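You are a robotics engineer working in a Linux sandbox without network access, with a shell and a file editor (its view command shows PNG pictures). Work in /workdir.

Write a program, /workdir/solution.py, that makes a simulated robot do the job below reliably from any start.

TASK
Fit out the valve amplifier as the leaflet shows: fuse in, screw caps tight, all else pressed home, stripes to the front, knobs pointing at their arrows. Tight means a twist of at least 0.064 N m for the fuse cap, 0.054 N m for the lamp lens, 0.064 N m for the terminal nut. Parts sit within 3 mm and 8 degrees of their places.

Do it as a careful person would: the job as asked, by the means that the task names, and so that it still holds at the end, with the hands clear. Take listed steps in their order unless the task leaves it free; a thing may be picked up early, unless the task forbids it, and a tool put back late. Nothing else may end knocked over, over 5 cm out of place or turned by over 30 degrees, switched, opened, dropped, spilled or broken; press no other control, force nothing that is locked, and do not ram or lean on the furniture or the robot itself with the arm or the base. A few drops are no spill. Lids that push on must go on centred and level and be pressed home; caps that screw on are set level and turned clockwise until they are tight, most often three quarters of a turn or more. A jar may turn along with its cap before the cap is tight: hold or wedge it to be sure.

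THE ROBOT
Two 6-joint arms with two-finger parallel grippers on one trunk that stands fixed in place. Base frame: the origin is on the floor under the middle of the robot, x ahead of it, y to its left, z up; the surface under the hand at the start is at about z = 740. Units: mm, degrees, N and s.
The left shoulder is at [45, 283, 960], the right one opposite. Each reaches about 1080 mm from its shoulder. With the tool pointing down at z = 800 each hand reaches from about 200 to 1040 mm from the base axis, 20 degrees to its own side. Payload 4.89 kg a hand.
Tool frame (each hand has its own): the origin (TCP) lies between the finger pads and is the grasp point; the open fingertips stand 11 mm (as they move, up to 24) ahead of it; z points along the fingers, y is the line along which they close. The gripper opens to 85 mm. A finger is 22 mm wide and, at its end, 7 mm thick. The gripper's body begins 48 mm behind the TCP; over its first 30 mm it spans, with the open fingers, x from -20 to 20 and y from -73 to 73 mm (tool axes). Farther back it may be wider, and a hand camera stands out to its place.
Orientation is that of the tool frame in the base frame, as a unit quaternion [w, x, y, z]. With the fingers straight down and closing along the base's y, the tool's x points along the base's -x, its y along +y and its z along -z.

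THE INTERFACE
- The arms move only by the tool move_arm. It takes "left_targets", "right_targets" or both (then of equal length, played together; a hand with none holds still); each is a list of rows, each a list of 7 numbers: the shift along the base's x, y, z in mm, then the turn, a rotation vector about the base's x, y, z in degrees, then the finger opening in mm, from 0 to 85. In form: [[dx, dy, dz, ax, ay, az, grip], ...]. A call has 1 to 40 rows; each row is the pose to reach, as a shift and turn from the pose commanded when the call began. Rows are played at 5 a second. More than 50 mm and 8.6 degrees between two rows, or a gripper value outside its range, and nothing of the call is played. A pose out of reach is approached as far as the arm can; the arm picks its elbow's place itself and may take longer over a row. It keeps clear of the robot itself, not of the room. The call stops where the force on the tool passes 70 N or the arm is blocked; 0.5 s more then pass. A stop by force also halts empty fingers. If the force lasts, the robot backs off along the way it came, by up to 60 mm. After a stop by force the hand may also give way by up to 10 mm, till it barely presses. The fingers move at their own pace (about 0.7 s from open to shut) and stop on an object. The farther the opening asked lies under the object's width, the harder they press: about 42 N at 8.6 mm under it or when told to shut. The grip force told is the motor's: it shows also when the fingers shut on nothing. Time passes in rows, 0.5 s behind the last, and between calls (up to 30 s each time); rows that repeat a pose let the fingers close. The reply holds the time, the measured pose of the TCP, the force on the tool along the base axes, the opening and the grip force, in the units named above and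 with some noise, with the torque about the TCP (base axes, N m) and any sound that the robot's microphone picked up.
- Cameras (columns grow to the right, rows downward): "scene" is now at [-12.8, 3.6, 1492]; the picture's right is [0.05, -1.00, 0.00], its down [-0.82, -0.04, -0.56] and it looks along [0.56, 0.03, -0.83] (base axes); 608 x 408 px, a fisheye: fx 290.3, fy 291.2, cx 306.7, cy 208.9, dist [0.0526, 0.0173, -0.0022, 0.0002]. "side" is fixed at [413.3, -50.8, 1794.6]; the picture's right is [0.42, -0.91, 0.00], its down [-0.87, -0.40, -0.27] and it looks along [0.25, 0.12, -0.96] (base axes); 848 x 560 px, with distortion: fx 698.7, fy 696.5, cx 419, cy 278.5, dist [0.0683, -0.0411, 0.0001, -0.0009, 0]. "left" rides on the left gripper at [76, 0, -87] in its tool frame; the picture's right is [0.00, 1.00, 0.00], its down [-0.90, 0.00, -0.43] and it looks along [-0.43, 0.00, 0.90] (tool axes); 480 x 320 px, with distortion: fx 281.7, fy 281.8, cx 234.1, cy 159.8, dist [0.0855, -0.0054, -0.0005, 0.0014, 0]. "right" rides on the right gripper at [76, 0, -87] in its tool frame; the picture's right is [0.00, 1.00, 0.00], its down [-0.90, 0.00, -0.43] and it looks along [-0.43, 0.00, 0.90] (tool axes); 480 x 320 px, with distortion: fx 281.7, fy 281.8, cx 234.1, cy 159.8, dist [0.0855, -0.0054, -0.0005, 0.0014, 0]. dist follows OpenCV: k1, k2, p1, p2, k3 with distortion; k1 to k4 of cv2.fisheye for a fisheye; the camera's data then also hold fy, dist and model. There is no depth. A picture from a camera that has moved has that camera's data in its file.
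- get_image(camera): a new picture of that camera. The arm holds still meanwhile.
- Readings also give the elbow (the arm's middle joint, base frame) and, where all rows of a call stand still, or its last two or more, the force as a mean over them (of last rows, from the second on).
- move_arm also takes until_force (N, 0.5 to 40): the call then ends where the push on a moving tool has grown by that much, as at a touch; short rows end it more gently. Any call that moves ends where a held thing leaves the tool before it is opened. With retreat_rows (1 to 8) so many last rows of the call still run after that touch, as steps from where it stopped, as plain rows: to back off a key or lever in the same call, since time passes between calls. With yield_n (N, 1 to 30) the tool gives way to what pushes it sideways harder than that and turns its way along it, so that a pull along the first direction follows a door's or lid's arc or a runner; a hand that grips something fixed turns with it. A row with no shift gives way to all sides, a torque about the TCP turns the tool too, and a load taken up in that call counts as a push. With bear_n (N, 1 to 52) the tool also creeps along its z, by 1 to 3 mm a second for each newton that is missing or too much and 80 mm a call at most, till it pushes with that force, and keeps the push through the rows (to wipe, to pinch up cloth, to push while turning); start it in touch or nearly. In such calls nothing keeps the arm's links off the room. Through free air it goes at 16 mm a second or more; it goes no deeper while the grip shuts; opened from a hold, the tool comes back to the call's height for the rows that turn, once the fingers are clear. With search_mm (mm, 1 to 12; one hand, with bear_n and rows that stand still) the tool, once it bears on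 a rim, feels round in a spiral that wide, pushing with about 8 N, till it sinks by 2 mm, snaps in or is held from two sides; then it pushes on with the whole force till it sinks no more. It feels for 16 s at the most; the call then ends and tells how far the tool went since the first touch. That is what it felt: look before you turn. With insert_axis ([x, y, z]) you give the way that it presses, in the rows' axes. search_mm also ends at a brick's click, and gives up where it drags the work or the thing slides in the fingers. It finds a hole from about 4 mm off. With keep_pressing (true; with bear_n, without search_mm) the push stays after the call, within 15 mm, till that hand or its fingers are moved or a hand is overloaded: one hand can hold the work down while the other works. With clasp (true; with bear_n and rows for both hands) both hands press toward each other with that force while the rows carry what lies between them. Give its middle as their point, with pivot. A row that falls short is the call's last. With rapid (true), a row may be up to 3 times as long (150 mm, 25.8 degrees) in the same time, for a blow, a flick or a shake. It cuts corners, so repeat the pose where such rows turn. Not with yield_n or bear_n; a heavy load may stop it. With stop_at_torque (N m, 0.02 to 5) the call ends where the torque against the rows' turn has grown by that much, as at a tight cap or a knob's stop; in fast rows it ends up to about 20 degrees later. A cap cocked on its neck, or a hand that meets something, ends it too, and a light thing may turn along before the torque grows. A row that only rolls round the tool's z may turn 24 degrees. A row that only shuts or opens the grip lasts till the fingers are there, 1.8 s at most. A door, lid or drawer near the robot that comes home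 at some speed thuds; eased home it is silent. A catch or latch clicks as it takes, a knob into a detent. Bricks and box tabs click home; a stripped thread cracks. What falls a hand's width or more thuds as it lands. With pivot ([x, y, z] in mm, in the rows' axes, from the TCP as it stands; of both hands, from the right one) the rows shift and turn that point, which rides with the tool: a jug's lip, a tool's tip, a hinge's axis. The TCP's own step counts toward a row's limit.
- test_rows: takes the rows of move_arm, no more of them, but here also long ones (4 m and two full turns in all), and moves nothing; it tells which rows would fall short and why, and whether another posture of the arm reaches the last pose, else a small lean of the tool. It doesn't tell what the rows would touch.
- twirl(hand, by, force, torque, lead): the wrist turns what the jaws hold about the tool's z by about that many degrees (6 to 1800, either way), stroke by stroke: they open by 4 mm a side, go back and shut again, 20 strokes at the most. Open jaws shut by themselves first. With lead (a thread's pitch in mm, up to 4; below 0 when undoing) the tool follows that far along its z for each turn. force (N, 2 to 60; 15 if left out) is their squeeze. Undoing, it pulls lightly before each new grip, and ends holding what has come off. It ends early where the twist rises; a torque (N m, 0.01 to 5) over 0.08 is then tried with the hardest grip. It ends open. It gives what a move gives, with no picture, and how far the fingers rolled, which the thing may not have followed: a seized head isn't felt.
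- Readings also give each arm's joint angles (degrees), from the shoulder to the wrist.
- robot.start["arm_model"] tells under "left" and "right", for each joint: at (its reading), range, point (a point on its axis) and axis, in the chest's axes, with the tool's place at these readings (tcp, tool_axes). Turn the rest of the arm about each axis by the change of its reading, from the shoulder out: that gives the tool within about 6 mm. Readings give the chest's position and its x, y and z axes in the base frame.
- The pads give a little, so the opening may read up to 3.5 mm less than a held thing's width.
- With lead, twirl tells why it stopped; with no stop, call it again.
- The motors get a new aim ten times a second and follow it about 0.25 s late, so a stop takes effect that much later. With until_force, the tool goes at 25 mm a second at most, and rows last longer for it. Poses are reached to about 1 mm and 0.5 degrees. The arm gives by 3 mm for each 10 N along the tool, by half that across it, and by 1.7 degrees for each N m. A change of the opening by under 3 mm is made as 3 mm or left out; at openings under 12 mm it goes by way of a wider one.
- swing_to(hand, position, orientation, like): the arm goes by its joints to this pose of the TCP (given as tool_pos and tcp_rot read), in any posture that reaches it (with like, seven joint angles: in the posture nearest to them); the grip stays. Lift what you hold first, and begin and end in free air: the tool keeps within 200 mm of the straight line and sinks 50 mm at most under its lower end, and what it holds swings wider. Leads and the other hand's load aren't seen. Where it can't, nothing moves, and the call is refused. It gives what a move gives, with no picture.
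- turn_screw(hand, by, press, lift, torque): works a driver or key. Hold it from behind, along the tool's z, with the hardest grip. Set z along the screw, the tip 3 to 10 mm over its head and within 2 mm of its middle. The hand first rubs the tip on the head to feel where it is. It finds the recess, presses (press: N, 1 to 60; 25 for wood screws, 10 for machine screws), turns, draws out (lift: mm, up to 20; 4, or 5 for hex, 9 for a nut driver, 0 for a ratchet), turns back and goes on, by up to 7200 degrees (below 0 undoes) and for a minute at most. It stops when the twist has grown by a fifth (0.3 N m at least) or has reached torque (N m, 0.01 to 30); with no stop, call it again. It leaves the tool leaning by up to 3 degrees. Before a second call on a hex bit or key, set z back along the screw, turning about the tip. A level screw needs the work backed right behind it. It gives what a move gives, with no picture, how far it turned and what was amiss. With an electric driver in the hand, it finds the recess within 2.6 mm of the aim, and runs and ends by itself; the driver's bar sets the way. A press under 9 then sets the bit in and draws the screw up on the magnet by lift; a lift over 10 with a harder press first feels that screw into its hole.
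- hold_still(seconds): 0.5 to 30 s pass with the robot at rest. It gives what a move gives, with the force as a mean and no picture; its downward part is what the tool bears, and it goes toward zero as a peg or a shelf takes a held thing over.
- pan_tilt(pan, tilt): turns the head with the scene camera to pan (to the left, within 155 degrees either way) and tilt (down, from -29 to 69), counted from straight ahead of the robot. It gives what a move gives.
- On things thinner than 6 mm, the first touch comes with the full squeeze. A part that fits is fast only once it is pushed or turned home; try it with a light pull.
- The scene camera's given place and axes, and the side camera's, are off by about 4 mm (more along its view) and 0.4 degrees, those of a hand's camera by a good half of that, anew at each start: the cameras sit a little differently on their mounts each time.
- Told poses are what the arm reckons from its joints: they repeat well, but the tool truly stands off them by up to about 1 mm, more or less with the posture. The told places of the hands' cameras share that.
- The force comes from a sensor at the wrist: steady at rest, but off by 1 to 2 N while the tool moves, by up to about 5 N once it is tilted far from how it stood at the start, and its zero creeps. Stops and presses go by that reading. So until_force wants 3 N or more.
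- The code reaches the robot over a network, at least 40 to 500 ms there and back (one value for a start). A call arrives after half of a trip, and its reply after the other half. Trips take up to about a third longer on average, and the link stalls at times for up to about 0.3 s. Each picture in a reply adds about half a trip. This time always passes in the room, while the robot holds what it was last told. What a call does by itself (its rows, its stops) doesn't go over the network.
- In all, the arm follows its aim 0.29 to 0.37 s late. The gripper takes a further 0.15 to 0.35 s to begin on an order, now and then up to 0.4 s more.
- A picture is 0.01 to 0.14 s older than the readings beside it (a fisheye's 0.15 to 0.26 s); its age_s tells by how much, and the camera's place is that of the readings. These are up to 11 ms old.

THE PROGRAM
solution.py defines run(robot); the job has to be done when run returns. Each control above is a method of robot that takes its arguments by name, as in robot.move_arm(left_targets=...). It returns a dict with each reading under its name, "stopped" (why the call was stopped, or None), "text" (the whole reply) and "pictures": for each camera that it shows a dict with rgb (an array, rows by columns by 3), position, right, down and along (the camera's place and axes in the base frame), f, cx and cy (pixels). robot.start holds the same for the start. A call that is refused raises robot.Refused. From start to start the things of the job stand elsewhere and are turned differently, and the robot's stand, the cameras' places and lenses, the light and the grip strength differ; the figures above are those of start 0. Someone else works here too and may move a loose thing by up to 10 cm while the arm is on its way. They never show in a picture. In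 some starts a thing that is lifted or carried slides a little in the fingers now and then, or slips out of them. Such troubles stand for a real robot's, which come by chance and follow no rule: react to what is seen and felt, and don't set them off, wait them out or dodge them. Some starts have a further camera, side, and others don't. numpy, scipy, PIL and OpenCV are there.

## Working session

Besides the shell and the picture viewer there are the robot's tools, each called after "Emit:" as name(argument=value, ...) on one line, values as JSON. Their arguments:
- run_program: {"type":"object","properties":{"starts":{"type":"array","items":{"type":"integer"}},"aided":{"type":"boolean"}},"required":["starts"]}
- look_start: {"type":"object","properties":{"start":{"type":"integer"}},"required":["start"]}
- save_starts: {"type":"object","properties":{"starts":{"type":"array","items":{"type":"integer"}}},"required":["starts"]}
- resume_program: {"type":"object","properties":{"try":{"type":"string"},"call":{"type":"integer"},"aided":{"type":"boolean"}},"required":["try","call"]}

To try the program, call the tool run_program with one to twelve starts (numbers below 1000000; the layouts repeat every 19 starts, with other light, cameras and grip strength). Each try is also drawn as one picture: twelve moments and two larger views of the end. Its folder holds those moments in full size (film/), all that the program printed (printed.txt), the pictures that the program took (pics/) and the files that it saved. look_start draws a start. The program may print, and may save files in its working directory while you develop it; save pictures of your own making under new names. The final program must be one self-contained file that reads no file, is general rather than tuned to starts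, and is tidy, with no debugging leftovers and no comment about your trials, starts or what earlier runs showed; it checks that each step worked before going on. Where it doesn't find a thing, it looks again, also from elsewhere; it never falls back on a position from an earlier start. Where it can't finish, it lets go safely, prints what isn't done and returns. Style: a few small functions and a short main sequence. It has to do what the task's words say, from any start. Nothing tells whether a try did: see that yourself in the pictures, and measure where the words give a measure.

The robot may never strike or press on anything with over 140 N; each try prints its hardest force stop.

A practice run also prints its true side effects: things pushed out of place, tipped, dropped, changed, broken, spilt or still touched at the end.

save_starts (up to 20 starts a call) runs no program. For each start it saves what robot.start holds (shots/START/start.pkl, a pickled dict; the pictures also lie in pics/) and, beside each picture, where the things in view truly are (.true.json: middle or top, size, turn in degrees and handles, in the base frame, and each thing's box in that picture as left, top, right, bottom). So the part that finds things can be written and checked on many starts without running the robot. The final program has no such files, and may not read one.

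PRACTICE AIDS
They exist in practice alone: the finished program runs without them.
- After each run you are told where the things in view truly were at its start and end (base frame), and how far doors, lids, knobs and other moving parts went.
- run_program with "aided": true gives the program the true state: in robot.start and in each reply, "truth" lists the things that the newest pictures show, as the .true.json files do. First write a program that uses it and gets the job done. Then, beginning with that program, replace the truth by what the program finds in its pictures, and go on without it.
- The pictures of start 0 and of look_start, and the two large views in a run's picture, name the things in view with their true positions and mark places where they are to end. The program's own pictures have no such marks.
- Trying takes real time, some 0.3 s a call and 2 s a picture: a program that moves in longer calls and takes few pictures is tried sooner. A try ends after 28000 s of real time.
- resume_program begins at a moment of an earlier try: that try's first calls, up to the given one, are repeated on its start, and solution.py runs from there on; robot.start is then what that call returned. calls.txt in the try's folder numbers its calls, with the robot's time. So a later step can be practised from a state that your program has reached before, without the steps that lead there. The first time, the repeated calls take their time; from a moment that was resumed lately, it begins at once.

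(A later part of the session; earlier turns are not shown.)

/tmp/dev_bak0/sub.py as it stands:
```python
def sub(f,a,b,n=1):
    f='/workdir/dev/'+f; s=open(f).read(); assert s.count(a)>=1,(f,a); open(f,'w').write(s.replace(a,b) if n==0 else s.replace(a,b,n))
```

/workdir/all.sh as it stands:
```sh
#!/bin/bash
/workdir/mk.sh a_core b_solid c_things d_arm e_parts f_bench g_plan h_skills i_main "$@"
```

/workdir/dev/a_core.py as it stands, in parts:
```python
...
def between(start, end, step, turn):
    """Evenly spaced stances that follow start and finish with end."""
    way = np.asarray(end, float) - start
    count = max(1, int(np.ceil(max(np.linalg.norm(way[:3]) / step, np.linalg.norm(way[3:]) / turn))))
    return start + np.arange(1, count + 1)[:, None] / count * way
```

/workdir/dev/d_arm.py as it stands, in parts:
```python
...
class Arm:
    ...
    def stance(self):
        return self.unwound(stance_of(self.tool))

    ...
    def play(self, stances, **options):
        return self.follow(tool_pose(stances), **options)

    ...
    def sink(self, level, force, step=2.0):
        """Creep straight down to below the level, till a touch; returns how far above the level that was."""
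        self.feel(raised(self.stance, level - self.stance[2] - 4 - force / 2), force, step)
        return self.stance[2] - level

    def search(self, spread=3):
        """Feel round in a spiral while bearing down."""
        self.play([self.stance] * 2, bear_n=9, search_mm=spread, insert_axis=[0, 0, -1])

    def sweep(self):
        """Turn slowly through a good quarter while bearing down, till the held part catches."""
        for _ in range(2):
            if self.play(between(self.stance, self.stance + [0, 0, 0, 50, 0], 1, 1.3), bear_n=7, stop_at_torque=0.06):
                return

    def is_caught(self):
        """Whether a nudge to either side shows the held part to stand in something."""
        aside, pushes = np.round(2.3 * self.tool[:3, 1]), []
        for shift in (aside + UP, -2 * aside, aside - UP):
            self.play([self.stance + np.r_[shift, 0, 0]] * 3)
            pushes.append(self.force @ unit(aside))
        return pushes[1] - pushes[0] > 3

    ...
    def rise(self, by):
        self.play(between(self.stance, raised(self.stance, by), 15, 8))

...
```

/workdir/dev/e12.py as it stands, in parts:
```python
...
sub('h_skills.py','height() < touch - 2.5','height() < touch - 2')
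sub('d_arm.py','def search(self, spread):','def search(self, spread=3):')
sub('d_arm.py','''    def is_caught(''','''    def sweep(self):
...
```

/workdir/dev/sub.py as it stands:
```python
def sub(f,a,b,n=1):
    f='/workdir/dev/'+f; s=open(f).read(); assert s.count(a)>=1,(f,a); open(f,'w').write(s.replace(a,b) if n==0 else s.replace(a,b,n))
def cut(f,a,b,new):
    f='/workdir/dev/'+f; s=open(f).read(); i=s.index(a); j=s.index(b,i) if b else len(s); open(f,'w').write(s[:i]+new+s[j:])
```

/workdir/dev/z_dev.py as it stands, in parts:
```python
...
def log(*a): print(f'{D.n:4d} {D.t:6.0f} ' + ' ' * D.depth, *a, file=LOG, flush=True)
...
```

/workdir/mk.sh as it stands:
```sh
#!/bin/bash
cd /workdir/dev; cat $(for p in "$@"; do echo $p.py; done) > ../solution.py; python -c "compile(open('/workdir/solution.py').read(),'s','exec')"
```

Emit:
run_program(starts=[126,19], aided=true)

```text
start 126: the program ran to its end; ended at 738 s after 372 calls; force stops 0; side effects: va driver0 is still touched; picture: runs/033_start126/film.png
truly, at the start (base frame, mm): amplifier chassis middle [685.0, 72.0, 793.0], turned -91.0 degrees; cartridge fuse middle [545.0, 334.0, 760.0], turned 90.0 degrees; output valve middle [755.0, 266.0, 807.0], turned 90.0 degrees; output valve middle [755.0, 334.0, 807.0], turned 90.0 degrees; rectifier valve middle [685.0, 266.0, 796.0], turned 90.0 degrees; driver valve middle [545.0, 266.0, 780.0], turned 90.0 degrees; driver valve middle [615.0, 266.0, 780.0], turned 90.0 degrees; filter capacitor middle [521.0, 16.0, 754.0], turned 82.0 degrees; filter capacitor middle [456.0, 139.0, 753.0], turned 97.0 degrees; screening can middle [525.0, -93.0, 755.0], turned -99.0 degrees; screening can middle [764.0, -154.0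, 755.0], turned -36.0 degrees; pointer knob middle [559.0, -179.0, 748.0], turned -82.0 degrees; pointer knob middle [695.0, -201.0, 748.0], turned -86.0 degrees; pointer knob middle [630.0, -189.0, 748.0], turned 25.0 degrees; fuse cap middle [690.0, -241.0, 753.0], turned -84.0 degrees; lamp lens middle [563.0, -292.0, 749.0], turned -81.0 degrees
truly, at the end (base frame, mm): amplifier chassis middle [685.0, 72.0, 793.0], turned -91.0 degrees; cartridge fuse middle [545.0, 334.0, 760.0], turned 90.0 degrees; output valve middle [755.0, 266.0, 807.0], turned 90.0 degrees; output valve middle [755.0, 334.0, 807.0], turned 90.0 degrees; rectifier valve middle [685.0, 266.0, 796.0], turned 90.0 degrees; driver valve middle [684.0, 105.0, 837.0], turned 166.0 degrees; driver valve middle [615.0, 266.0, 780.0], turned 90.0 degrees; filter capacitor middle [521.0, 16.0, 754.0], turned 82.0 degrees; filter capacitor middle [456.0, 139.0, 753.0], turned 97.0 degrees; screening can middle [525.0, -93.0, 755.0], turned -99.0 degrees; screening can middle [764.0, -154.0, 755.0], turned -36.0 degrees; pointer knob middle [559.0, -179.0, 748.0], turned -82.0 degrees; pointer knob middle [695.0, -201.0, 748.0], turned -86.0 degrees; pointer knob middle [630.0, -189.0, 748.0], turned 25.0 degrees; fuse cap middle [690.0, -241.0, 753.0], turned -84.0 degrees; lamp lens middle [563.0, -292.0, 749.0], turned -81.0 degrees
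Looking again: the driver valve does not go in.
Looking again: the driver valve does not go in.
dev stop

start 19: the program ran to its end; ended at 679 s after 384 calls; force stops 0; side effects: va driver0 is still touched; picture: runs/033_start19/film.png
truly, at the start (base frame, mm): amplifier chassis middle [644.0, 51.0, 793.0], turned -106.0 degrees; cartridge fuse middle [595.0, 334.0, 760.0], turned 90.0 degrees; output valve middle [805.0, 266.0, 807.0], turned 90.0 degrees; output valve middle [805.0, 334.0, 807.0], turned 90.0 degrees; rectifier valve middle [735.0, 266.0, 796.0], turned 90.0 degrees; driver valve middle [595.0, 266.0, 780.0], turned 90.0 degrees; driver valve middle [665.0, 266.0, 780.0], turned 90.0 degrees; filter capacitor middle [807.0, 73.0, 754.0], turned 50.0 degrees; filter capacitor middle [506.0, 273.0, 754.0], turned 125.0 degrees; screening can middle [923.0, -148.0, 755.0], turned 147.0 degrees; screening can middle [606.0, -193.0, 755.0], turned -46.0 degrees; pointer knob middle [803.0, -140.0, 748.0], turned 160.0 degrees; pointer knob middle [691.0, -284.0, 748.0], turned -111.0 degrees; pointer knob middle [804.0, -208.0, 748.0], turned -62.0 degrees; fuse cap middle [751.0, -163.0, 753.0], turned -111.0 degrees; lamp lens middle [831.0, -46.0, 749.0], turned 180.0 degrees
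truly, at the end (base frame, mm): amplifier chassis middle [644.0, 51.0, 793.0], turned -106.0 degrees; cartridge fuse middle [595.0, 334.0, 760.0], turned 90.0 degrees; output valve middle [805.0, 266.0, 807.0], turned 90.0 degrees; output valve middle [805.0, 334.0, 807.0], turned 90.0 degrees; rectifier valve middle [735.0, 266.0, 796.0], turned 90.0 degrees; driver valve middle [651.0, 78.0, 839.0], turned 150.0 degrees; driver valve middle [665.0, 266.0, 780.0], turned 90.0 degrees; filter capacitor middle [807.0, 73.0, 754.0], turned 50.0 degrees; filter capacitor middle [506.0, 273.0, 754.0], turned 125.0 degrees; screening can middle [923.0, -148.0, 755.0], turned 147.0 degrees; screening can middle [606.0, -193.0, 755.0], turned -46.0 degrees; pointer knob middle [803.0, -140.0, 748.0], turned 160.0 degrees; pointer knob middle [691.0, -284.0, 748.0], turned -111.0 degrees; pointer knob middle [804.0, -208.0, 748.0], turned -62.0 degrees; fuse cap middle [751.0, -163.0, 753.0], turned -111.0 degrees; lamp lens middle [831.0, -46.0, 749.0], turned 180.0 degrees
Looking again: the driver valve does not go in.
Looking again: the driver valve does not go in.
dev stop
```

```bash
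cd /workdir; for s in 126 19; do grep -v "merit\|end_shade\|last reply" runs/033_start$s/log.txt | cut -c1-190 | sed -n 3,90p | awk '{$1="";$2=""; print}' | sed 's/is_caught -> \([A-Za-z]*\) \([-0-9.]*\).*/c \1 \2/; s/sink -> \([-0-9.]*\) \(F[0-9]*\) \(\[[^]]*\]\).*/\1 \2 \3/' | tr '\n' '|' ; echo; echo; done
```

```text
  fill =========== 0 driver valve real 103 cpu 15|  take_hold left [ 546. 266.1 806. -102.5 0. ] w20 o34 c6.0 to [683.4 101.2 791.2]|  refit -> driver valve [545.2 265.7 780. ] S-163 q0.43 | err [ 0.2 -0.3 0. ] dyaw 17 tilt 0 n56|  install|  refit_chassis -> [ 0.1 0.1 -0.5] 0.0 q0.88 n114 err [0.8 0.3] HELD driver valve [683.4 101.2 841.4] S-91 q0.00 | err [ 1.4 0.2 -0.6] dyaw 18 tilt 0 gap 20.1|  9.5 F9 [683.2 101.4 846.2 -31. 0.3]|  c False 1.0|  9.4 F9 [684.4 100.8 846.1 -31.4 -0.1]|  c False 0.2|  9.4 F9 [682.4 101.5 846.1 -31.4 -0. ]|  c False 0.9|  9.4 F9 [684.3 103. 846.1 -31.4 -0. ]|  c False 0.6|  9.2 F9 [682.6 99.5 845.9 -31.6 -0. ]|  c False 0.3|  9.5 F9 [683.2 101. 846.2 -79.3 0.2]|  c False 0.4|  sweep [683.9, 100.6, 846.0] [-1.6, -1.9, 7.7] [-0.07, 0.0, 0.03] -13.5|  sweep [683.8, 101.3, 845.6] [-0.7, 0.7, 4.0] [0.11, 0.0, -0.02] 2.3 stopped in row 14 (left hand): the torque grew by the amount asked; the commanded pose is|  9.1 F9 [685. 100.2 845.8 -78.8 -0. ]|  c False 0.4|  sweep [684.4, 100.1, 845.7] [0.2, -0.6, 0.7] [0.02, 0.06, 0.03] -60.7 stopped in row 4 (left hand): the torque grew by the amount asked; the commanded pose is n|  9.2 F9 [683.4 103.1 845.9 -79. 0.3]|  c False 0.3|  sweep [684.6, 103.0, 845.8] [0.3, 1.2, 8.1] [0.01, 0.07, 0.03] -13.3|  sweep [685.0, 102.7, 845.8] [0.3, -0.4, -0.2] [0.04, 0.05, 0.03] 16.6 stopped in row 24 (left hand): the torque grew by the amount asked; the commanded pose is|  9.2 F9 [683.3 102.6 845.9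 -79.6 0.2]|  c False 0.1|  sweep [683.3, 102.6, 845.8] [0.4, -0.4, 0.2] [0.03, 0.05, 0.02] -58.2 stopped in row 5 (left hand): the torque grew by the amount asked; the commanded pose is n|  8.9 F9 [682.9 100.3 845.6 -79.4 0.2]|  c False 0.2|  sweep [682.8, 100.5, 845.8] [0.2, -0.2, 0.1] [0.03, 0.05, 0.03] -59.5 stopped in row 5 (left hand): the torque grew by the amount asked; the commanded pose is n|  8.9 F9 [684. 101.2 845.6 -31.7 0.1]|  c False -0.4|  search l [680.4, 96.8, 845.9] [0.9, 0.4, 0.0] it sank and bears again, or is held from two sides [[-3.6, -4.2, 0.0]]|  TROUBLE the driver valve does not go in ['run', 'fill_all', 'fill', 'advance', 'install', 'lower_into']|  let_go|  set_down [ 545.2 265.6 806. -102.5 -0. ]|  -0.1 F5 [ 545.1 265.4 805.9 -102.7 0.3]|  survey|  survey -> chassis [685.5 71.6] -91.4 rack [651.1 300. ] -0.0 cloud 56155|  fill =========== 0 driver valve real 288 cpu 18|  take_hold right [545.1 265.3 806. 62.5 0. ] w20 o34 c6.0 to [683.2 100.7 790. ]|  refit -> driver valve [543.5 265.1 780. ] S-163 q0.54 | err [-0.5 0.1 0. ] dyaw 15 tilt 0 n56|  install|  refit_chassis -> [-0.5 0.1 -0.7] 0.3 q0.83 n147 err [-0.1 -0.2] HELD driver valve [682.7 100.8 840.3] S-91 q0.00 | err [ 0.7 -0.2 0.3] dyaw 15 tilt 0 gap 20.4|  10.8 F9 [682.9 100.6 846.5 133.9 0. ]|  c False 0.9|  11.1 F9 [682. 101.4 846.8 133.6 0.3]|  c False 0.0|  10.7 F9 [683.6 99.7 846.4 134.1 0.3]|  c False -0.6|  10.8 F9 [682.1 99.5 846.5 134.1 0.3]|  c False 1.2|  10.7 F9 [683.8 101.6 846.4 134.1 -0.1]|  c False 1.3|  10.8 F9 [683.2 99.6 846.5 85.9 0.1]|  c False 0.6|  sweep [684.0, 99.8, 846.4] [2.1, 1.9, 5.4] [0.05, 0.01, -0.03] -105.5|  sweep [683.4, 100.5, 846.3] [1.0, 0.0, 1.7] [-0.06, 0.07, -0.04] -119.5 stopped in row 13 (right hand): the torque grew by the amount asked; the commanded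 pose is|  10.7 F9 [681.4 101.6 846.4 85.7 -0.2]|  c False 0.6|  sweep [681.0, 101.3, 846.5] [-0.6, -0.8, 5.7] [-0.08, 0.14, -0.02] -105.2|  sweep [682.4, 101.2, 845.8] [-0.3, -0.1, 3.1] [-0.09, 0.09, -0.1] -119.8 stopped in row 13 (right hand): the torque grew by the amount asked; the commanded pose is|  10.7 F9 [684.6 99.8 846.4 85.9 -0.3]|  c False 0.5|  sweep [684.6, 100.7, 846.4] [2.3, 1.7, 7.9] [0.09, 0.04, -0.03] -105.5|  sweep [684.7, 101.8, 846.4] [0.1, 0.2, -0.3] [-0.03, -0.03, -0.01] -140.3 stopped in row 29 (right hand): the torque grew by the amount asked; the commanded pose is|  10.6 F9 [683. 98.9 846.3 86. -0.2]|  c False 0.8|  sweep [684.0, 99.3, 846.2] [1.0, -0.7, 7.8] [-0.01, -0.05, -0.05] -105.4|  sweep [683.2, 99.7, 846.4] [2.0, 1.8, 5.8] [0.11, 0.04, -0.03] -155.4|  10.7 F9 [681.7 101.8 846.4 86. 0.2]|  c False 0.2|  sweep [682.6, 101.6, 846.5] [0.0, 0.3, 1.2] [-0.06, -0.05, -0.04] -63.3 stopped in row 8 (right hand): the torque grew by the amount asked; the commanded pose is|  10.5 F9 [682.9 100.6 846.2 133.7 -0.2]|  c False 1.0|  search r [684.8, 104.4, 846.0] [-0.5, -3.5, 10.8] [[1.7, 4.1, -0.4]]|  TROUBLE the driver valve does not go in ['run', 'fill_all', 'fill', 'advance', 'install', 'lower_into']|  END real 448 cpu 20|

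  fill =========== 0 driver valve real 93 cpu 14|  take_hold left [594.7 266.2 806. -42.7 0. ] w20 o34 c6.0 to [649.3 79.7 789.8]|  refit -> driver valve [595. 266.4 780. ] S-163 q0.47 | err [-0. 0.4 0. ] dyaw 17 tilt 0 n58|  install|  refit_chassis -> [-0.3 -0.1 0. ] 0.0 q0.84 n178 err [-0.3 -0. ] HELD driver valve [649.4 79.3 839.7] S-106 q0.00 | err [-0.6 -0.7 0.7] dyaw 17 tilt 0 gap 19.9|  10.3 F9 [648.7 79.5 846. 13.6 -0.3]|  c False 0.0|  10.4 F9 [650.6 79.6 846.1 13.6 0.3]|  c False 0.1|  10.3 F9 [647.1 79.5 846. 13.7 -0.1]|  c False -0.0|  10.5 F9 [647.9 80.6 846.2 13.7 0. ]|  c False -0.3|  10.2 F9 [649. 79. 845.9 13.6 0.2]|  c False 0.3|  10.2 F9 [648.1 79.9 845.9 -34.4 0.1]|  c False 0.8|  sweep [649.1, 79.6, 846.0] [1.9, 0.0, 6.3] [0.02, -0.05, -0.01] 34.0|  sweep [648.9, 79.3, 845.8] [-1.1, -0.1, 4.0] [0.18, 0.25, -0.02] 50.0 stopped in row 15 (left hand): the torque grew by the amount asked; the commanded pose is|  10.0 F9 [650. 79.8 845.7 -34.1 -0.1]|  c False -0.2|  sweep [650.3, 80.4, 845.9] [1.2, 0.1, 6.1] [0.05, -0.02, -0.01] 34.1|  sweep [650.8, 80.1, 845.7] [2.3, -0.3, 5.8] [0.07, -0.09, -0.02] 84.1|  10.1 F9 [647.8 78.3 845.8 -34.4 0.2]|  c False -0.3|  sweep [649.3, 78.1, 845.8] [2.0, 0.2, 6.1] [0.01, -0.05, -0.01] 34.3|  sweep [648.8, 79.1, 845.5] [-0.3, 0.1, 3.7] [0.01, 0.06, -0.08] 50.0 stopped in row 14 (left hand): the torque grew by the amount asked; the commanded pose is|  10.0 F9 [647.3 80.9 845.7 -34.6 -0. ]|  c False -0.1|  sweep [647.5, 80.6, 845.5] [0.2, 0.8, 0.4] [-0.07, 0.0, 0.0] -11.6 stopped in row 5 (left hand): the torque grew by the amount asked; the commanded pose is n|  10.0 F9 [647.5 78.5 845.7 -34.6 0.1]|  c False -0.1|  sweep [648.1, 78.1, 845.9] [-1.4, -1.4, 7.1] [-0.1, 0.05, -0.01] 34.3|  sweep [648.6, 78.5, 845.7] [-1.0,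 0.5, 4.2] [-0.06, 0.06, -0.04] 49.9 stopped in row 15 (left hand): the torque grew by the amount asked; the commanded pose is|  9.9 F9 [648.9 78.4 845.6 13.9 -0. ]|  c False 0.1|  search l [649.8, 75.1, 845.5] [2.0, 1.6, 7.2] [[1.0, -4.5, -0.2]]|  TROUBLE the driver valve does not go in ['run', 'fill_all', 'fill', 'advance', 'install', 'lower_into']|  let_go|  set_down [594.8 266.6 805.9 -42.7 -0. ]|  -0.4 F5 [594.8 266. 805.5 -42.7 0. ]|  survey|  survey -> chassis [644.1 50.9] -106.3 rack [699.7 299.8] -0.2 cloud 44047|  fill =========== 0 driver valve real 286 cpu 18|  take_hold right [594.9 265.6 806. -42.7 0. ] w20 o34 c6.0 to [649.4 79.6 790. ]|  refit -> driver valve [595.3 264.6 780. ] S-163 q0.44 | err [ 0.3 -0.4 0. ] dyaw 14 tilt 0 n58|  install|  refit_chassis -> [-0.1 0.1 0.2] -0.1 q0.85 n173 err [ 0. -0.] HELD driver valve [649.3 79.8 839.3] S-106 q0.00 | err [ 0.3 -0.2 -0.7] dyaw 15 tilt 0 gap 19.9|  9.5 F9 [649.4 79.4 846.1 13.7 0.1]|  c False -0.1|  9.6 F9 [650.4 80.1 846.2 13.7 0.1]|  c False 0.4|  9.7 F9 [648.6 79.8 846.3 13.7 0.1]|  c False 0.5|  9.6 F9 [650.3 80.8 846.2 13.2 -0.4]|  c False 0.1|  9.5 F9 [650.5 78.4 846.1 13.7 0.2]|  c False 0.5|  9.6 F9 [649.7 79.8 846.2 -34.4 0.2]|  c False 0.2|  sweep [650.0, 80.9, 846.2] [-0.1, 1.8, 6.0] [0.09, 0.1, -0.01] 15.0|  sweep [649.8, 79.8, 845.9] [0.7, 0.0, 2.0] [0.12, 0.06, -0.02] 0.2 stopped in row 14 (right hand): the torque grew by the amount asked; the commanded pose is|  9.5 F9 [651.4 80. 846.1 -34.4 -0.2]|  c False 0.3|  sweep [651.5, 79.8, 846.1] [0.0, -1.6, 6.1] [-0.09, -0.04, -0.03] 14.8|  sweep [650.5, 79.8, 845.7] [0.0, -0.6, 4.1] [-0.05, 0.06, -0.07] -0.1 stopped in row 14 (right hand): the torque grew by the amount asked; the commanded pose is|  9.4 F9 [648.1 79. 846. -34.4 0.2]|  c False 0.7|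  sweep [649.2, 78.7, 845.9] [-0.5, -2.3, 7.2] [-0.19, 0.06, -0.03] 14.9|  sweep [650.2, 79.6, 845.8] [0.0, -1.2, 4.2] [-0.13, 0.11, -0.05] -0.8 stopped in row 14 (right hand): the torque grew by the amount asked; the commanded pose is|  9.2 F9 [648.8 80.7 845.8 -34.3 -0.1]|  c False 0.7|  sweep [649.8, 81.0, 845.8] [0.8, -1.0, 7.6] [-0.06, -0.04, -0.03] 14.8|  sweep [649.7, 80.4, 845.6] [-0.1, 0.3, 5.8] [0.25, 0.24, -0.07] 0.0 stopped in row 14 (right hand): the torque grew by the amount asked; the commanded pose is|  8.9 F9 [650.7 78.2 845.5 -34.8 0. ]|  c False 0.2|  sweep [652.1, 78.6, 845.7] [1.1, -0.8, 7.8] [-0.01, -0.05, 0.03] 15.1|  sweep [651.1, 78.6, 845.5] [0.3, -0.2, 0.8] [-0.02, 0.01, 0.01] -14.1 stopped in row 24 (right hand): the torque grew by the amount asked; the commanded pose is|  9.0 F9 [649.2 80.1 845.6 13.4 0.2]|  c False 0.6|  search r [652.5, 79.6, 845.1] [-0.3, 1.9, 6.6] [[3.3, -0.2, -0.4]]|  TROUBLE the driver valve does not go in ['run', 'fill_all', 'fill', 'advance', 'install', 'lower_into']|  END real 442 cpu 20|
```

```bash
cd /workdir/dev; cat > e13.py <<'E'
from sub import sub,cut
cut('d_arm.py','    def sweep(','    def is_caught(','''    def sweep(self):
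        """Turn slowly through a good quarter while bearing down; wherever the held part catches, try to push it in."""
        start = self.stance
        for _ in range(7):
            turn = min(start[3] + 96 - self.stance[3], 50)
            path = between(self.stance, self.stance + [0, 0, 0, turn, 0], 1, 1.3)
            if turn < 3 or self.play(path, bear_n=7, stop_at_torque=0.06) and self.sink(start[2], 12, 1) < -2:
                return

''')
E
python e13.py; /workdir/all.sh z_dev
```

```text
(no output)
```

Emit:
run_program(starts=[126,19], aided=true)

```text
start 126: the program ran to its end; ended at 1020 s after 498 calls; force stops 0; side effects: none; picture: runs/034_start126/film.png
truly, at the start (base frame, mm): amplifier chassis middle [685.0, 72.0, 793.0], turned -91.0 degrees; cartridge fuse middle [545.0, 334.0, 760.0], turned 90.0 degrees; output valve middle [755.0, 266.0, 807.0], turned 90.0 degrees; output valve middle [755.0, 334.0, 807.0], turned 90.0 degrees; rectifier valve middle [685.0, 266.0, 796.0], turned 90.0 degrees; driver valve middle [545.0, 266.0, 780.0], turned 90.0 degrees; driver valve middle [615.0, 266.0, 780.0], turned 90.0 degrees; filter capacitor middle [521.0, 16.0, 754.0], turned 82.0 degrees; filter capacitor middle [456.0, 139.0, 753.0], turned 97.0 degrees; screening can middle [525.0, -93.0, 755.0], turned -99.0 degrees; screening can middle [764.0, -154.0, 755.0], turned -36.0 degrees; pointer knob middle [559.0, -179.0, 748.0], turned -82.0 degrees; pointer knob middle [695.0, -201.0, 748.0], turned -86.0 degrees; pointer knob middle [630.0, -189.0, 748.0], turned 25.0 degrees; fuse cap middle [690.0, -241.0, 753.0], turned -84.0 degrees; lamp lens middle [563.0, -292.0, 749.0], turned -81.0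 degrees
truly, at the end (base frame, mm): amplifier chassis middle [685.0, 72.0, 793.0], turned -91.0 degrees; cartridge fuse middle [545.0, 334.0, 760.0], turned 90.0 degrees; output valve middle [755.0, 266.0, 807.0], turned 90.0 degrees; output valve middle [755.0, 334.0, 807.0], turned 90.0 degrees; rectifier valve middle [685.0, 266.0, 796.0], turned 90.0 degrees; driver valve middle [683.0, 101.0, 810.0], turned 89.0 degrees; driver valve middle [682.0, 43.0, 810.0], turned 89.0 degrees; filter capacitor middle [521.0, 16.0, 754.0], turned 82.0 degrees; filter capacitor middle [456.0, 139.0, 753.0], turned 97.0 degrees; screening can middle [525.0, -93.0, 755.0], turned -99.0 degrees; screening can middle [764.0, -154.0, 755.0], turned -36.0 degrees; pointer knob middle [559.0, -179.0, 748.0], turned -82.0 degrees; pointer knob middle [695.0, -201.0, 748.0], turned -86.0 degrees; pointer knob middle [630.0, -189.0, 748.0], turned 25.0 degrees; fuse cap middle [690.0, -241.0, 753.0], turned -84.0 degrees; lamp lens middle [563.0, -292.0, 749.0], turned -81.0 degrees
Looking again: the driver valve does not go in.
The amplifier is fitted out.

start 19: the program ran to its end; ended at 818 s after 500 calls; force stops 0; side effects: none; picture: runs/034_start19/film.png
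truly, at the start (base frame, mm): amplifier chassis middle [644.0, 51.0, 793.0], turned -106.0 degrees; cartridge fuse middle [595.0, 334.0, 760.0], turned 90.0 degrees; output valve middle [805.0, 266.0, 807.0], turned 90.0 degrees; output valve middle [805.0, 334.0, 807.0], turned 90.0 degrees; rectifier valve middle [735.0, 266.0, 796.0], turned 90.0 degrees; driver valve middle [595.0, 266.0, 780.0], turned 90.0 degrees; driver valve middle [665.0, 266.0, 780.0], turned 90.0 degrees; filter capacitor middle [807.0, 73.0, 754.0], turned 50.0 degrees; filter capacitor middle [506.0, 273.0, 754.0], turned 125.0 degrees; screening can middle [923.0, -148.0, 755.0], turned 147.0 degrees; screening can middle [606.0, -193.0, 755.0], turned -46.0 degrees; pointer knob middle [803.0, -140.0, 748.0], turned 160.0 degrees; pointer knob middle [691.0, -284.0, 748.0], turned -111.0 degrees; pointer knob middle [804.0, -208.0, 748.0], turned -62.0 degrees; fuse cap middle [751.0, -163.0, 753.0], turned -111.0 degrees; lamp lens middle [831.0, -46.0, 749.0], turned 180.0 degrees
truly, at the end (base frame, mm): amplifier chassis middle [644.0, 51.0, 793.0], turned -106.0 degrees; cartridge fuse middle [595.0, 334.0, 760.0], turned 90.0 degrees; output valve middle [805.0, 266.0, 807.0], turned 90.0 degrees; output valve middle [805.0, 334.0, 807.0], turned 90.0 degrees; rectifier valve middle [735.0, 266.0, 796.0], turned 90.0 degrees; driver valve middle [649.0, 80.0, 810.0], turned 164.0 degrees; driver valve middle [633.0, 23.0, 810.0], turned -16.0 degrees; filter capacitor middle [807.0, 73.0, 754.0], turned 50.0 degrees; filter capacitor middle [506.0, 273.0, 754.0], turned 125.0 degrees; screening can middle [923.0, -148.0, 755.0], turned 147.0 degrees; screening can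 middle [606.0, -193.0, 755.0], turned -46.0 degrees; pointer knob middle [803.0, -140.0, 748.0], turned 160.0 degrees; pointer knob middle [691.0, -284.0, 748.0], turned -111.0 degrees; pointer knob middle [804.0, -208.0, 748.0], turned -62.0 degrees; fuse cap middle [751.0, -163.0, 753.0], turned -111.0 degrees; lamp lens middle [831.0, -46.0, 749.0], turned 180.0 degrees
Looking again: the driver valve does not go in.
The amplifier is fitted out.
```

```bash
cd /workdir; cat > dev/short.sh <<'E'
#!/bin/bash
grep -v "merit\|end_shade\|last reply" /workdir/runs/$(printf %03d $1)_start$2/log.txt | cut -c1-190 | sed -n ${3:-3},${4:-90}p | awk '{$1="";$2=""; print}' | sed 's/is_caught -> \(.\)[a-z]* \([-0-9.]*\).*/c\1/; s/sink -> \([-0-9.]*\) \(F[0-9]*\) \(\[[^]]*\]\).*/\1 \2/; s/sweep.*\] \([-0-9.]*\) *\(stop\)*.*/sw \1 \2/' | tr '\n' '|' ; echo
E
chmod +x dev/short.sh; dev/short.sh 34 126;  dev/short.sh 34 19
```

```text
  fill =========== 0 driver valve real 104 cpu 14|  take_hold left [ 545.9 266.3 806. -102.5 0. ] w20 o34 c6.0 to [683.4 101.2 790.7]|  refit -> driver valve [545.8 266.1 780. ] S-163 q0.45 | err [0.8 0.1 0. ] dyaw 17 tilt 0 n56|  install|  refit_chassis -> [ 0. 0.1 -0.3] 0.0 q0.87 n115 err [0.7 0.3] HELD driver valve [683.5 101.5 841. ] S-91 q0.00 | err [0.5 0.5 0. ] dyaw 17 tilt 0 gap 20.1|  9.7 F9|  cF|  9.6 F9|  cF|  9.9 F9|  cF|  9.8 F9|  cF|  9.7 F9|  cF|  9.7 F9|  cF|  sw -60.4 stop|  0.0 F12|  sw -10.5 |  sw 2.9 stop|  -0.3 F12|  sw 4.2 stop|  -0.3 F12|  sw 5.7 stop|  -0.4 F12|  sw 7.1 stop|  -0.7 F12|  sw 12.4 stop|  -0.7 F12|  9.4 F9|  cF|  sw -13.5 |  sw 3.7 stop|  -0.3 F12|  sw 5.6 stop|  -0.3 F12|  sw 7.2 stop|  -0.4 F12|  sw 8.6 stop|  -0.7 F12|  sw 11.9 stop|  -0.9 F12|  sw 13.5 stop|  -0.8 F12|  9.2 F9|  cF|  sw -13.2 |  sw 32.6 |  9.2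 F9|  cT|  9.4 F18|  9.4 F9|  cF|  sw -18.4 stop|  -0.1 F12|  sw -15.7 stop|  -0.3 F12|  sw 32.5 |  9.3 F9|  cF|  search l [686.1, 102.9, 845.3] [-4.7, -2.3, 9.9] [[2.3, 1.8, -0.7]]|  TROUBLE the driver valve does not go in ['run', 'fill_all', 'fill', 'advance', 'install', 'lower_into']|  let_go|  set_down [ 545.6 265.4 806.2 -102.5 0. ]|  8.5 F5|  cF|  8.9 F5|  cF|  -0.9 F5|  survey|  survey -> chassis [685.9 71.7] -91.3 rack [651. 300.2] -0.1 cloud 56483|  fill =========== 0 driver valve real 376 cpu 17|  take_hold right [544.4 265.9 806. -12.6 0. ] w20 o34 c6.0 to [683.5 100.8 790. ]|  refit -> driver valve [543.7 266.8 780. ] S-163 q0.58 | err [-0.3 -0.2 0. ] dyaw 15 tilt 0 n56|  install|  refit_chassis -> [-0.8 -0. -0.6] -0.1 q0.88 n113 err [ 0.1 -0.3] HELD driver valve [682.9 100.5 839.3] S179 q0.00 | err [-0.1 -0.5 0.3] dyaw 15 tilt 1 gap 20.1|  10.6 F9|  cF|  10.6 F9|  cF|  10.6 F9|  cF|  10.4 F9|  cF|  10.5 F9|  cF|  10.5 F9|
  fill =========== 0 driver valve real 94 cpu 13|  take_hold left [594.6 265.9 806. -42.4 0. ] w20 o34 c6.0 to [649.2 79.6 789.5]|  refit -> driver valve [594.5 265.7 780. ] S-162 q0.46 | err [-0.5 -0.3 0. ] dyaw 18 tilt 0 n58|  install|  refit_chassis -> [-0.1 0.3 0.1] -0.0 q0.83 n179 err [-0.2 0.2] HELD driver valve [649.1 80.5 838.9] S-106 q0.00 | err [-0.9 0.5 -0.1] dyaw 17 tilt 0 gap 19.9|  10.2 F9|  cF|  10.3 F9|  cF|  10.4 F9|  cF|  10.4 F9|  cF|  10.6 F9|  cF|  10.4 F9|  cF|  sw 34.5 |  sw 49.6 stop|  -4.7 F12|  5.2 F18|  press|  heard snap|  0.2 F25|  is_home -> True driver valve [649.1 79.9 809.6] S-106 q0.00 | err [ -0.9 -0.1 -29.4] dyaw 17 tilt 0|  fill =========== 1 driver valve real 167 cpu 15|  take_hold left [664.6 266. 806. 397.1 0. ] w20 o34 c6.0 to [632.9 23.9 789.5]|  refit -> driver valve [664.5 266. 780. ] S142 q0.46 |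 err [-0.5 0. 0. ] dyaw -38 tilt 0 n58|  install|  refit_chassis -> [0.1 0.1 0.1] -0.0 q0.82 n174 err [0. 0.1] HELD driver valve [633.6 23.6 838.9] S73 q0.00 | err [-0.4 0.6 -0.1] dyaw -38 tilt 0 gap 20.4|  10.5 F9|  cF|  10.4 F9|  cF|  10.5 F9|  cF|  10.4 F9|  cF|  10.3 F9|  cF|  10.6 F9|  cF|  sw -43.1 stop|  -0.4 F12|  sw -41.1 stop|  -0.3 F12|  sw -39.5 stop|  -0.5 F12|  sw -35.2 stop|  -1.0 F12|  sw -32.7 stop|  -1.3 F12|  sw -28.1 stop|  -1.4 F12|  sw -25.5 stop|  -1.3 F12|  9.7 F9|  cF|  sw -35.2 stop|  -0.8 F12|  sw -33.9 stop|  -0.8 F12|  sw -32.1 stop|  -0.9 F12|  sw -27.6 stop|  -1.0 F12|  sw 22.4 |  sw 27.6 stop|  -0.8 F12|  sw 29.4 stop|  -0.6 F12|  9.3 F9|  cF|  sw -5.9 |  sw 40.7 |  9.2 F9|  cF|  sw -6.1 |  sw 40.0 |  9.1 F9|  cF|  sw -5.9 |  sw 40.4 |  9.3 F9|  cF|  search l [630.5, 23.8, 844.0] [0.5, -5.7, 9.2] [[-2.3, -0.1, -1.1]]|  TROUBLE the driver valve does not go in ['run', 'fill_all', 'fill', 'advance', 'install', 'lower_into']|  let_go|
```

```bash
cd /workdir; dev/short.sh 34 126 90 170 | sed 's/take_hold[^|]*|//g; s/refit ->[^|]*|//g';  dev/short.sh 34 19 90 170| sed 's/take_hold[^|]*|//g; s/refit ->[^|]*|//g'; grep -A1 "sweep.*stopped" runs/034_start126/log.txt | head -30 | cut -c1-130
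```

```text
  10.5 F9|  cF|  sw 59.7 |  sw 56.8 stop|  0.2 F12|  sw 44.8 stop|  -0.2 F12|  sw 14.0 |  10.1 F9|  cF|  sw 59.8 |  sw 57.1 stop|  0.0 F12|  sw 13.8 |  10.3 F9|  cF|  sw 59.7 |  sw 45.3 stop|  -2.7 F12|  cT|  heard snap|  -0.2 F18|  press|  -0.6 F25|  is_home -> True driver valve [682.8 100.8 809.4] S179 q0.00 | err [ -0.2 -0.2 -29.6] dyaw 15 tilt 1|  fill =========== 1 driver valve real 519 cpu 19|     err [-0.4 -0.1 0. ] dyaw -38 tilt 0 n56|  install|  refit_chassis -> [-0.7 0.2 -0.7] -0.1 q0.87 n140 err [ 0.2 -0.1] HELD driver valve [682.6 43.5 840.2] S178 q0.00 | err [-0.4 -0.5 0.2] dyaw -38 tilt 0 gap 20.4|  10.9 F9|  cF|  10.7 F9|  cF|  10.8 F9|  cF|  10.7 F9|  cF|  11.0 F9|  cF|  10.7 F9|  cF|  sw -22.7 stop|  -0.6 F12|  sw -24.5 stop|  -0.1 F12|  sw -74.1 |  sw -79.4 stop|  -0.3 F12|  sw -85.5 stop|  -0.3 F12|  sw -88.2 stop|  -0.2 F12|  sw -95.2 |  10.3 F9|  cF|  sw -1.5 stop|  -0.3 F12|  sw -20.7 stop|  -2.5 F12|  cT|  4.6 F18|  press|  heard snap|  -0.6 F25|  is_home -> True driver valve [681.4 43. 809.3] S179 q0.00 | err [ -1.6 -1. -30.7] dyaw -37 tilt 0|  inspect|  END real 662 cpu 22|
  let_go|  set_down [664.4 265.9 806.2 37.1 -0. ]|  7.4 F5|  cF|  7.7 F5|  cF|  7.7 F5|  cF|  -1.8 F5|  survey|  survey -> chassis [644.2 51. ] -106.2 rack [699.8 300.1] 0.0 cloud 44304|  fill =========== 1 driver valve real 432 cpu 18|     err [0.2 0.1 0. ] dyaw -30 tilt 0 n58|  install|  refit_chassis -> [-0.1 0. -0.3] -0.1 q0.81 n143 err [0.1 0.1] HELD driver valve [633.5 23.5 839.2] S74 q0.00 | err [-0.5 0.5 0.2] dyaw -29 tilt 1 gap 20.4|  10.3 F9|  cF|  10.3 F9|  cF|  10.2 F9|  cF|  10.1 F9|  cF|  10.2 F9|  cF|  10.2 F9|  cF|  sw -81.2 stop|  -1.7 F12|  sw -79.8 stop|  -0.3 F12|  sw -78.3 stop|  -0.4 F12|  sw -76.2 stop|  -0.5 F12|  sw -73.5 stop|  -1.1 F12|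  sw -71.2 stop|  -1.4 F12|  sw -65.4 stop|  -1.8 F12|  9.1 F9|  cF|  sw -68.5 stop|  -2.3 F12|  cT|  4.6 F18|  press|  5.0 F25|  press|  heard snap|  -0.3 F36|  is_home -> True driver valve [633.1 24.1 809.7] S74 q0.00 | err [ -0.9 1.1 -29.3] dyaw -29 tilt 1|  inspect|  END real 554 cpu 21|
 180    287    sweep [683.4, 100.6, 846.4] [-0.2, 0.0, 0.5] [0.0, 0.04, 0.03] -60.4 stopped in row 4 (left hand): the torque grew 
 181    290    sink -> 0.0 F12 [683.4 100.6 846.4 -76.5   0.2] [0.4, -0.4, 0.3]
--
 183    305    sweep [683.8, 100.6, 846.1] [-0.5, -0.3, 2.7] [0.08, 0.04, -0.02] 2.9 stopped in row 13 (left hand): the torque gre
 184    308    sink -> -0.3 F12 [683.9 101.  846.1 -13.4   0.1] [-0.7, 0.1, 2.7]
 185    309    sweep [683.7, 101.0, 846.1] [-0.3, -0.6, -0.1] [0.02, -0.05, 0.02] 4.2 stopped in row 4 (left hand): the torque gre
 186    312    sink -> -0.3 F12 [683.7 101.  846.1 -11.9  -0.1] [-0.2, -0.6, -0.4]
 187    313    sweep [683.9, 101.2, 846.1] [0.5, 0.4, -0.2] [-0.01, 0.11, 0.04] 5.7 stopped in row 3 (left hand): the torque grew 
 188    315    sink -> -0.4 F12 [684.3 101.6 846.  -10.6   0.1] [0.5, 0.2, 0.4]
 189    316    sweep [684.4, 100.7, 846.0] [1.5, -1.2, 0.4] [0.2, 0.03, 0.03] 7.1 stopped in row 3 (left hand): the torque grew by
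 190    318    sink -> -0.7 F12 [685.2 100.2 845.7  -9.1   0. ] [1.7, -1.6, 1.4]
 191    320    sweep [685.2, 99.9, 845.7] [1.0, -0.3, 0.9] [-0.08, 0.02, 0.05] 12.4 stopped in row 6 (left hand): the torque grew 
 192    323    sink -> -0.7 F12 [685.4  99.9 845.7  -3.7   0.4] [0.6, -0.5, -0.4]
--
 201    351    sweep [685.0, 100.1, 845.7] [-0.9, -0.6, 3.1] [0.07, 0.07, -0.01] 3.7 stopped in row 16 (left hand): the torque gre
 202    353    sink -> -0.3 F12 [685.2 100.7 845.8 -12.7   0.2] [-1.0, 0.0, 4.0]
 203    355    sweep [685.3, 100.3, 845.8] [0.7, -1.6, 0.2] [0.03, -0.07, 0.02] 5.6 stopped in row 4 (left hand): the torque grew 
 204    356    sink -> -0.3 F12 [685.5 100.3 845.8 -10.6   0.2] [1.0, -1.5, 0.5]
 205    358    sweep [685.6, 100.0, 845.5] [1.1, -1.6, 0.6] [0.0, 0.0, 0.02] 7.2 stopped in row 3 (left hand): the torque grew by 
 206    360    sink -> -0.4 F12 [686.4  99.7 845.7  -8.9   0.2] [1.5, -1.6, 1.3]
 207    362    sweep [686.9, 99.9, 845.4] [1.1, -0.7, 0.4] [-0.01, -0.09, 0.03] 8.6 stopped in row 4 (left hand): the torque grew 
 208    363    sink -> -0.7 F12 [687.4  99.4 845.4  -7.5   0.6] [1.9, -1.1, 0.6]
 209    365    sweep [687.7, 99.8, 845.2] [0.9, -1.5, 0.2] [0.03, -0.03, 0.04] 11.9 stopped in row 5 (left hand): the torque grew 
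 210    367    sink -> -0.9 F12 [687.8  99.6 845.2  -4.2   0.7] [0.4, -0.5, 0.3]
 211    369    sweep [687.8, 99.2, 845.4] [0.4, -1.2, 0.8] [0.0, 0.02, 0.02] 13.5 stopped in row 3 (left hand): the torque grew by
 212    371    sink -> -0.8 F12 [687.9  99.2 845.3  -2.7   0.6] [0.2, -0.7, 1.0]
--
 234    438    sweep [682.7, 99.9, 845.8] [0.9, -0.2, 0.6] [0.07, 0.05, 0.04] -18.4 stopped in row 36 (left hand): the torque grew
 235    440    sink -> -0.1 F12 [682.7  99.9 845.8 -34.6   0.1] [0.9, -0.3, -0.1]
 236    441    sweep [682.7, 100.1, 845.6] [0.7, -0.5, 0.6] [0.09, -0.02, 0.03] -15.7 stopped in row 4 (left hand): the torque gre
```

```bash
cd /workdir/dev; cat > e14.py <<'E'
from sub import sub,cut
cut('d_arm.py','    def sweep(','    def is_caught(','''    def sweep(self):
        """Turn slowly through a good quarter while bearing down; where the held part catches, feel round for its holes."""
        start = self.stance
        for _ in range(4):
            turn = min(start[3] + 96 - self.stance[3], 50)
            if turn < 3 or self.stance[2] < start[2] - 2:
                return
            if self.play(between(self.stance, self.stance + [0, 0, 0, turn, 0], 1, 1.3), bear_n=7, stop_at_torque=0.07):
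                self.rise(3)
                self.play([np.r_[start[:2], self.stance[2:]]])
                self.search(2)

''')
E
python e14.py; /workdir/all.sh z_dev
```

```text
(no output)
```

Emit:
run_program(starts=[126,19], aided=true)

```text
start 126: the program ran to its end; ended at 492 s after 265 calls; force stops 0; side effects: none; picture: runs/035_start126/film.png
truly, at the start (base frame, mm): amplifier chassis middle [685.0, 72.0, 793.0], turned -91.0 degrees; cartridge fuse middle [545.0, 334.0, 760.0], turned 90.0 degrees; output valve middle [755.0, 266.0, 807.0], turned 90.0 degrees; output valve middle [755.0, 334.0, 807.0], turned 90.0 degrees; rectifier valve middle [685.0, 266.0, 796.0], turned 90.0 degrees; driver valve middle [545.0, 266.0, 780.0], turned 90.0 degrees; driver valve middle [615.0, 266.0, 780.0], turned 90.0 degrees; filter capacitor middle [521.0, 16.0, 754.0], turned 82.0 degrees; filter capacitor middle [456.0, 139.0, 753.0], turned 97.0 degrees; screening can middle [525.0, -93.0, 755.0], turned -99.0 degrees; screening can middle [764.0, -154.0, 755.0], turned -36.0 degrees; pointer knob middle [559.0, -179.0, 748.0], turned -82.0 degrees; pointer knob middle [695.0, -201.0, 748.0], turned -86.0 degrees; pointer knob middle [630.0, -189.0, 748.0], turned 25.0 degrees; fuse cap middle [690.0, -241.0, 753.0], turned -84.0 degrees; lamp lens middle [563.0, -292.0, 749.0], turned -81.0 degrees
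truly, at the end (base frame, mm): amplifier chassis middle [685.0, 72.0, 793.0], turned -91.0 degrees; cartridge fuse middle [545.0, 334.0, 760.0], turned 90.0 degrees; output valve middle [755.0, 266.0, 807.0], turned 90.0 degrees; output valve middle [755.0, 334.0, 807.0], turned 90.0 degrees; rectifier valve middle [685.0, 266.0, 796.0], turned 90.0 degrees; driver valve middle [683.0, 101.0, 810.0], turned 179.0 degrees; driver valve middle [682.0, 43.0, 810.0], turned -1.0 degrees; filter capacitor middle [521.0, 16.0, 754.0], turned 82.0 degrees; filter capacitor middle [456.0, 139.0, 753.0], turned 97.0 degrees; screening can middle [525.0, -93.0, 755.0], turned -99.0 degrees; screening can middle [764.0, -154.0, 755.0], turned -36.0 degrees; pointer knob middle [559.0, -179.0, 748.0], turned -82.0 degrees; pointer knob middle [695.0, -201.0, 748.0], turned -86.0 degrees; pointer knob middle [630.0, -189.0, 748.0], turned 25.0 degrees; fuse cap middle [690.0, -241.0, 753.0], turned -84.0 degrees; lamp lens middle [563.0, -292.0, 749.0], turned -81.0 degrees
The amplifier is fitted out.

start 19: the program ran to its end; ended at 426 s after 275 calls; force stops 0; side effects: none; picture: runs/035_start19/film.png
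truly, at the start (base frame, mm): amplifier chassis middle [644.0, 51.0, 793.0], turned -106.0 degrees; cartridge fuse middle [595.0, 334.0, 760.0], turned 90.0 degrees; output valve middle [805.0, 266.0, 807.0], turned 90.0 degrees; output valve middle [805.0, 334.0, 807.0], turned 90.0 degrees; rectifier valve middle [735.0, 266.0, 796.0], turned 90.0 degrees; driver valve middle [595.0, 266.0, 780.0], turned 90.0 degrees; driver valve middle [665.0, 266.0, 780.0], turned 90.0 degrees; filter capacitor middle [807.0, 73.0, 754.0], turned 50.0 degrees; filter capacitor middle [506.0, 273.0, 754.0], turned 125.0 degrees; screening can middle [923.0, -148.0, 755.0], turned 147.0 degrees; screening can middle [606.0, -193.0, 755.0], turned -46.0 degrees; pointer knob middle [803.0, -140.0, 748.0], turned 160.0 degrees; pointer knob middle [691.0, -284.0, 748.0], turned -111.0 degrees; pointer knob middle [804.0, -208.0, 748.0], turned -62.0 degrees; fuse cap middle [751.0, -163.0, 753.0], turned -111.0 degrees; lamp lens middle [831.0, -46.0, 749.0], turned 180.0 degrees
truly, at the end (base frame, mm): amplifier chassis middle [644.0, 51.0, 793.0], turned -106.0 degrees; cartridge fuse middle [595.0, 334.0, 760.0], turned 90.0 degrees; output valve middle [805.0, 266.0, 807.0], turned 90.0 degrees; output valve middle [805.0, 334.0, 807.0], turned 90.0 degrees; rectifier valve middle [735.0, 266.0, 796.0], turned 90.0 degrees; driver valve middle [649.0, 80.0, 810.0], turned 164.0 degrees; driver valve middle [633.0, 24.0, 810.0], turned -16.0 degrees; filter capacitor middle [807.0, 73.0, 754.0], turned 50.0 degrees; filter capacitor middle [506.0, 273.0, 754.0], turned 125.0 degrees; screening can middle [923.0, -148.0, 755.0], turned 147.0 degrees; screening can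 middle [606.0, -193.0, 755.0], turned -46.0 degrees; pointer knob middle [803.0, -140.0, 748.0], turned 160.0 degrees; pointer knob middle [691.0, -284.0, 748.0], turned -111.0 degrees; pointer knob middle [804.0, -208.0, 748.0], turned -62.0 degrees; fuse cap middle [751.0, -163.0, 753.0], turned -111.0 degrees; lamp lens middle [831.0, -46.0, 749.0], turned 180.0 degrees
The amplifier is fitted out.
```

```bash
cd /workdir; for s in 126 19; do dev/short.sh 35 $s 3 190 | sed 's/take_hold[^|]*|//g; s/refit ->[^|]*|//g; s/refit_chassis[^|]*dyaw/dyaw/g; s/search [lr][^|]*\[\[/@/g; s/  [0-9.]* F9|  cF|/./g'; done
```

```text
  fill =========== 0 driver valve real 105 cpu 15|     err [0.7 0. 0. ] dyaw 17 tilt 0 n56|  install|  refit_chassis -> [-0.3 0. -0.2] 0.0 q0.88 n115 err [0.6 0.1] HELD driver valve [684.2 101.1 840.7] S-91 q0.00 | err [ 1.2 0.1 -0.3] dyaw 18 tilt 0 gap 20.1|......  sw -13.6 |  sw 2.7 stop|  @-0.4, -0.9, -5.2]]|  heard snap|  -0.2 F18|  press|  -0.2 F25|  is_home -> True driver valve [683.3 101.1 810.1] S-91 q0.00 | err [ 0.3 0.1 -30.9] dyaw 18 tilt 0|  fill =========== 1 driver valve real 201 cpu 17|     err [0.7 0.4 0. ] dyaw -38 tilt 0 n56|  install|  refit_chassis -> [ 0.1 0.3 -0.1] 0.0 q0.86 n123 err [1. 0.3] HELD driver valve [682.4 43. 841. ] S89 q0.00 | err [ 1.4 0. -0. ] dyaw -38 tilt 0 gap 20.4|......  sw -22.7 stop|  @-0.6, 0.1, -5.0]]|  heard snap|  -0.3 F18|  press|  0.2 F25|  is_home -> True driver valve [682.4 43.4 810.2] S89 q0.00 | err [ 1.4 0.4 -30.8] dyaw -38 tilt 0|  inspect|  END real 309 cpu 20|
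  fill =========== 0 driver valve real 95 cpu 15|     err [ 0. -0.2 0. ] dyaw 18 tilt 0 n58|  install|  refit_chassis -> [ 0.2 0.2 -0.3] -0.0 q0.83 n177 err [0. 0.2] HELD driver valve [649.1 79.6 839.7] S-107 q0.00 | err [ 0.1 0.6 -0.3] dyaw 17 tilt 1 gap 19.9|......  sw 34.5 |  sw 51.2 stop|  @-0.3, 0.7, -5.3]]|  heard snap|  0.0 F18|  press|  -0.4 F25|  is_home -> True driver valve [649.3 79.9 809.8] S-106 q0.00 | err [ 0.3 0.9 -30.2] dyaw 18 tilt 1|  fill =========== 1 driver valve real 184 cpu 17|     err [-0.1 0.1 0. ] dyaw -38 tilt 0 n58|  install|  refit_chassis -> [ 0.3 0.2 -0.1] -0.1 q0.83 n174 err [0.1 0.2] HELD driver valve [633.2 23.4 840.1] S74 q0.00 | err [0.2 0.4 0.1] dyaw -38 tilt 0 gap 20.4|......  sw -44.3 stop|  @-0.8, 0.9, -5.2]]|  heard snap|  -1.0 F18|  press|  -0.3 F25|  is_home -> True driver valve [633.1 24.2 810. ] S74 q0.00 | err [ 0.1 1.2 -30. ] dyaw -38 tilt 0|  inspect|  END real 281 cpu 20|
```

```bash
cd /workdir/dev; echo '{"troubles":7}' > cfg.json; /workdir/all.sh z_dev
```

```text
(no output)
```

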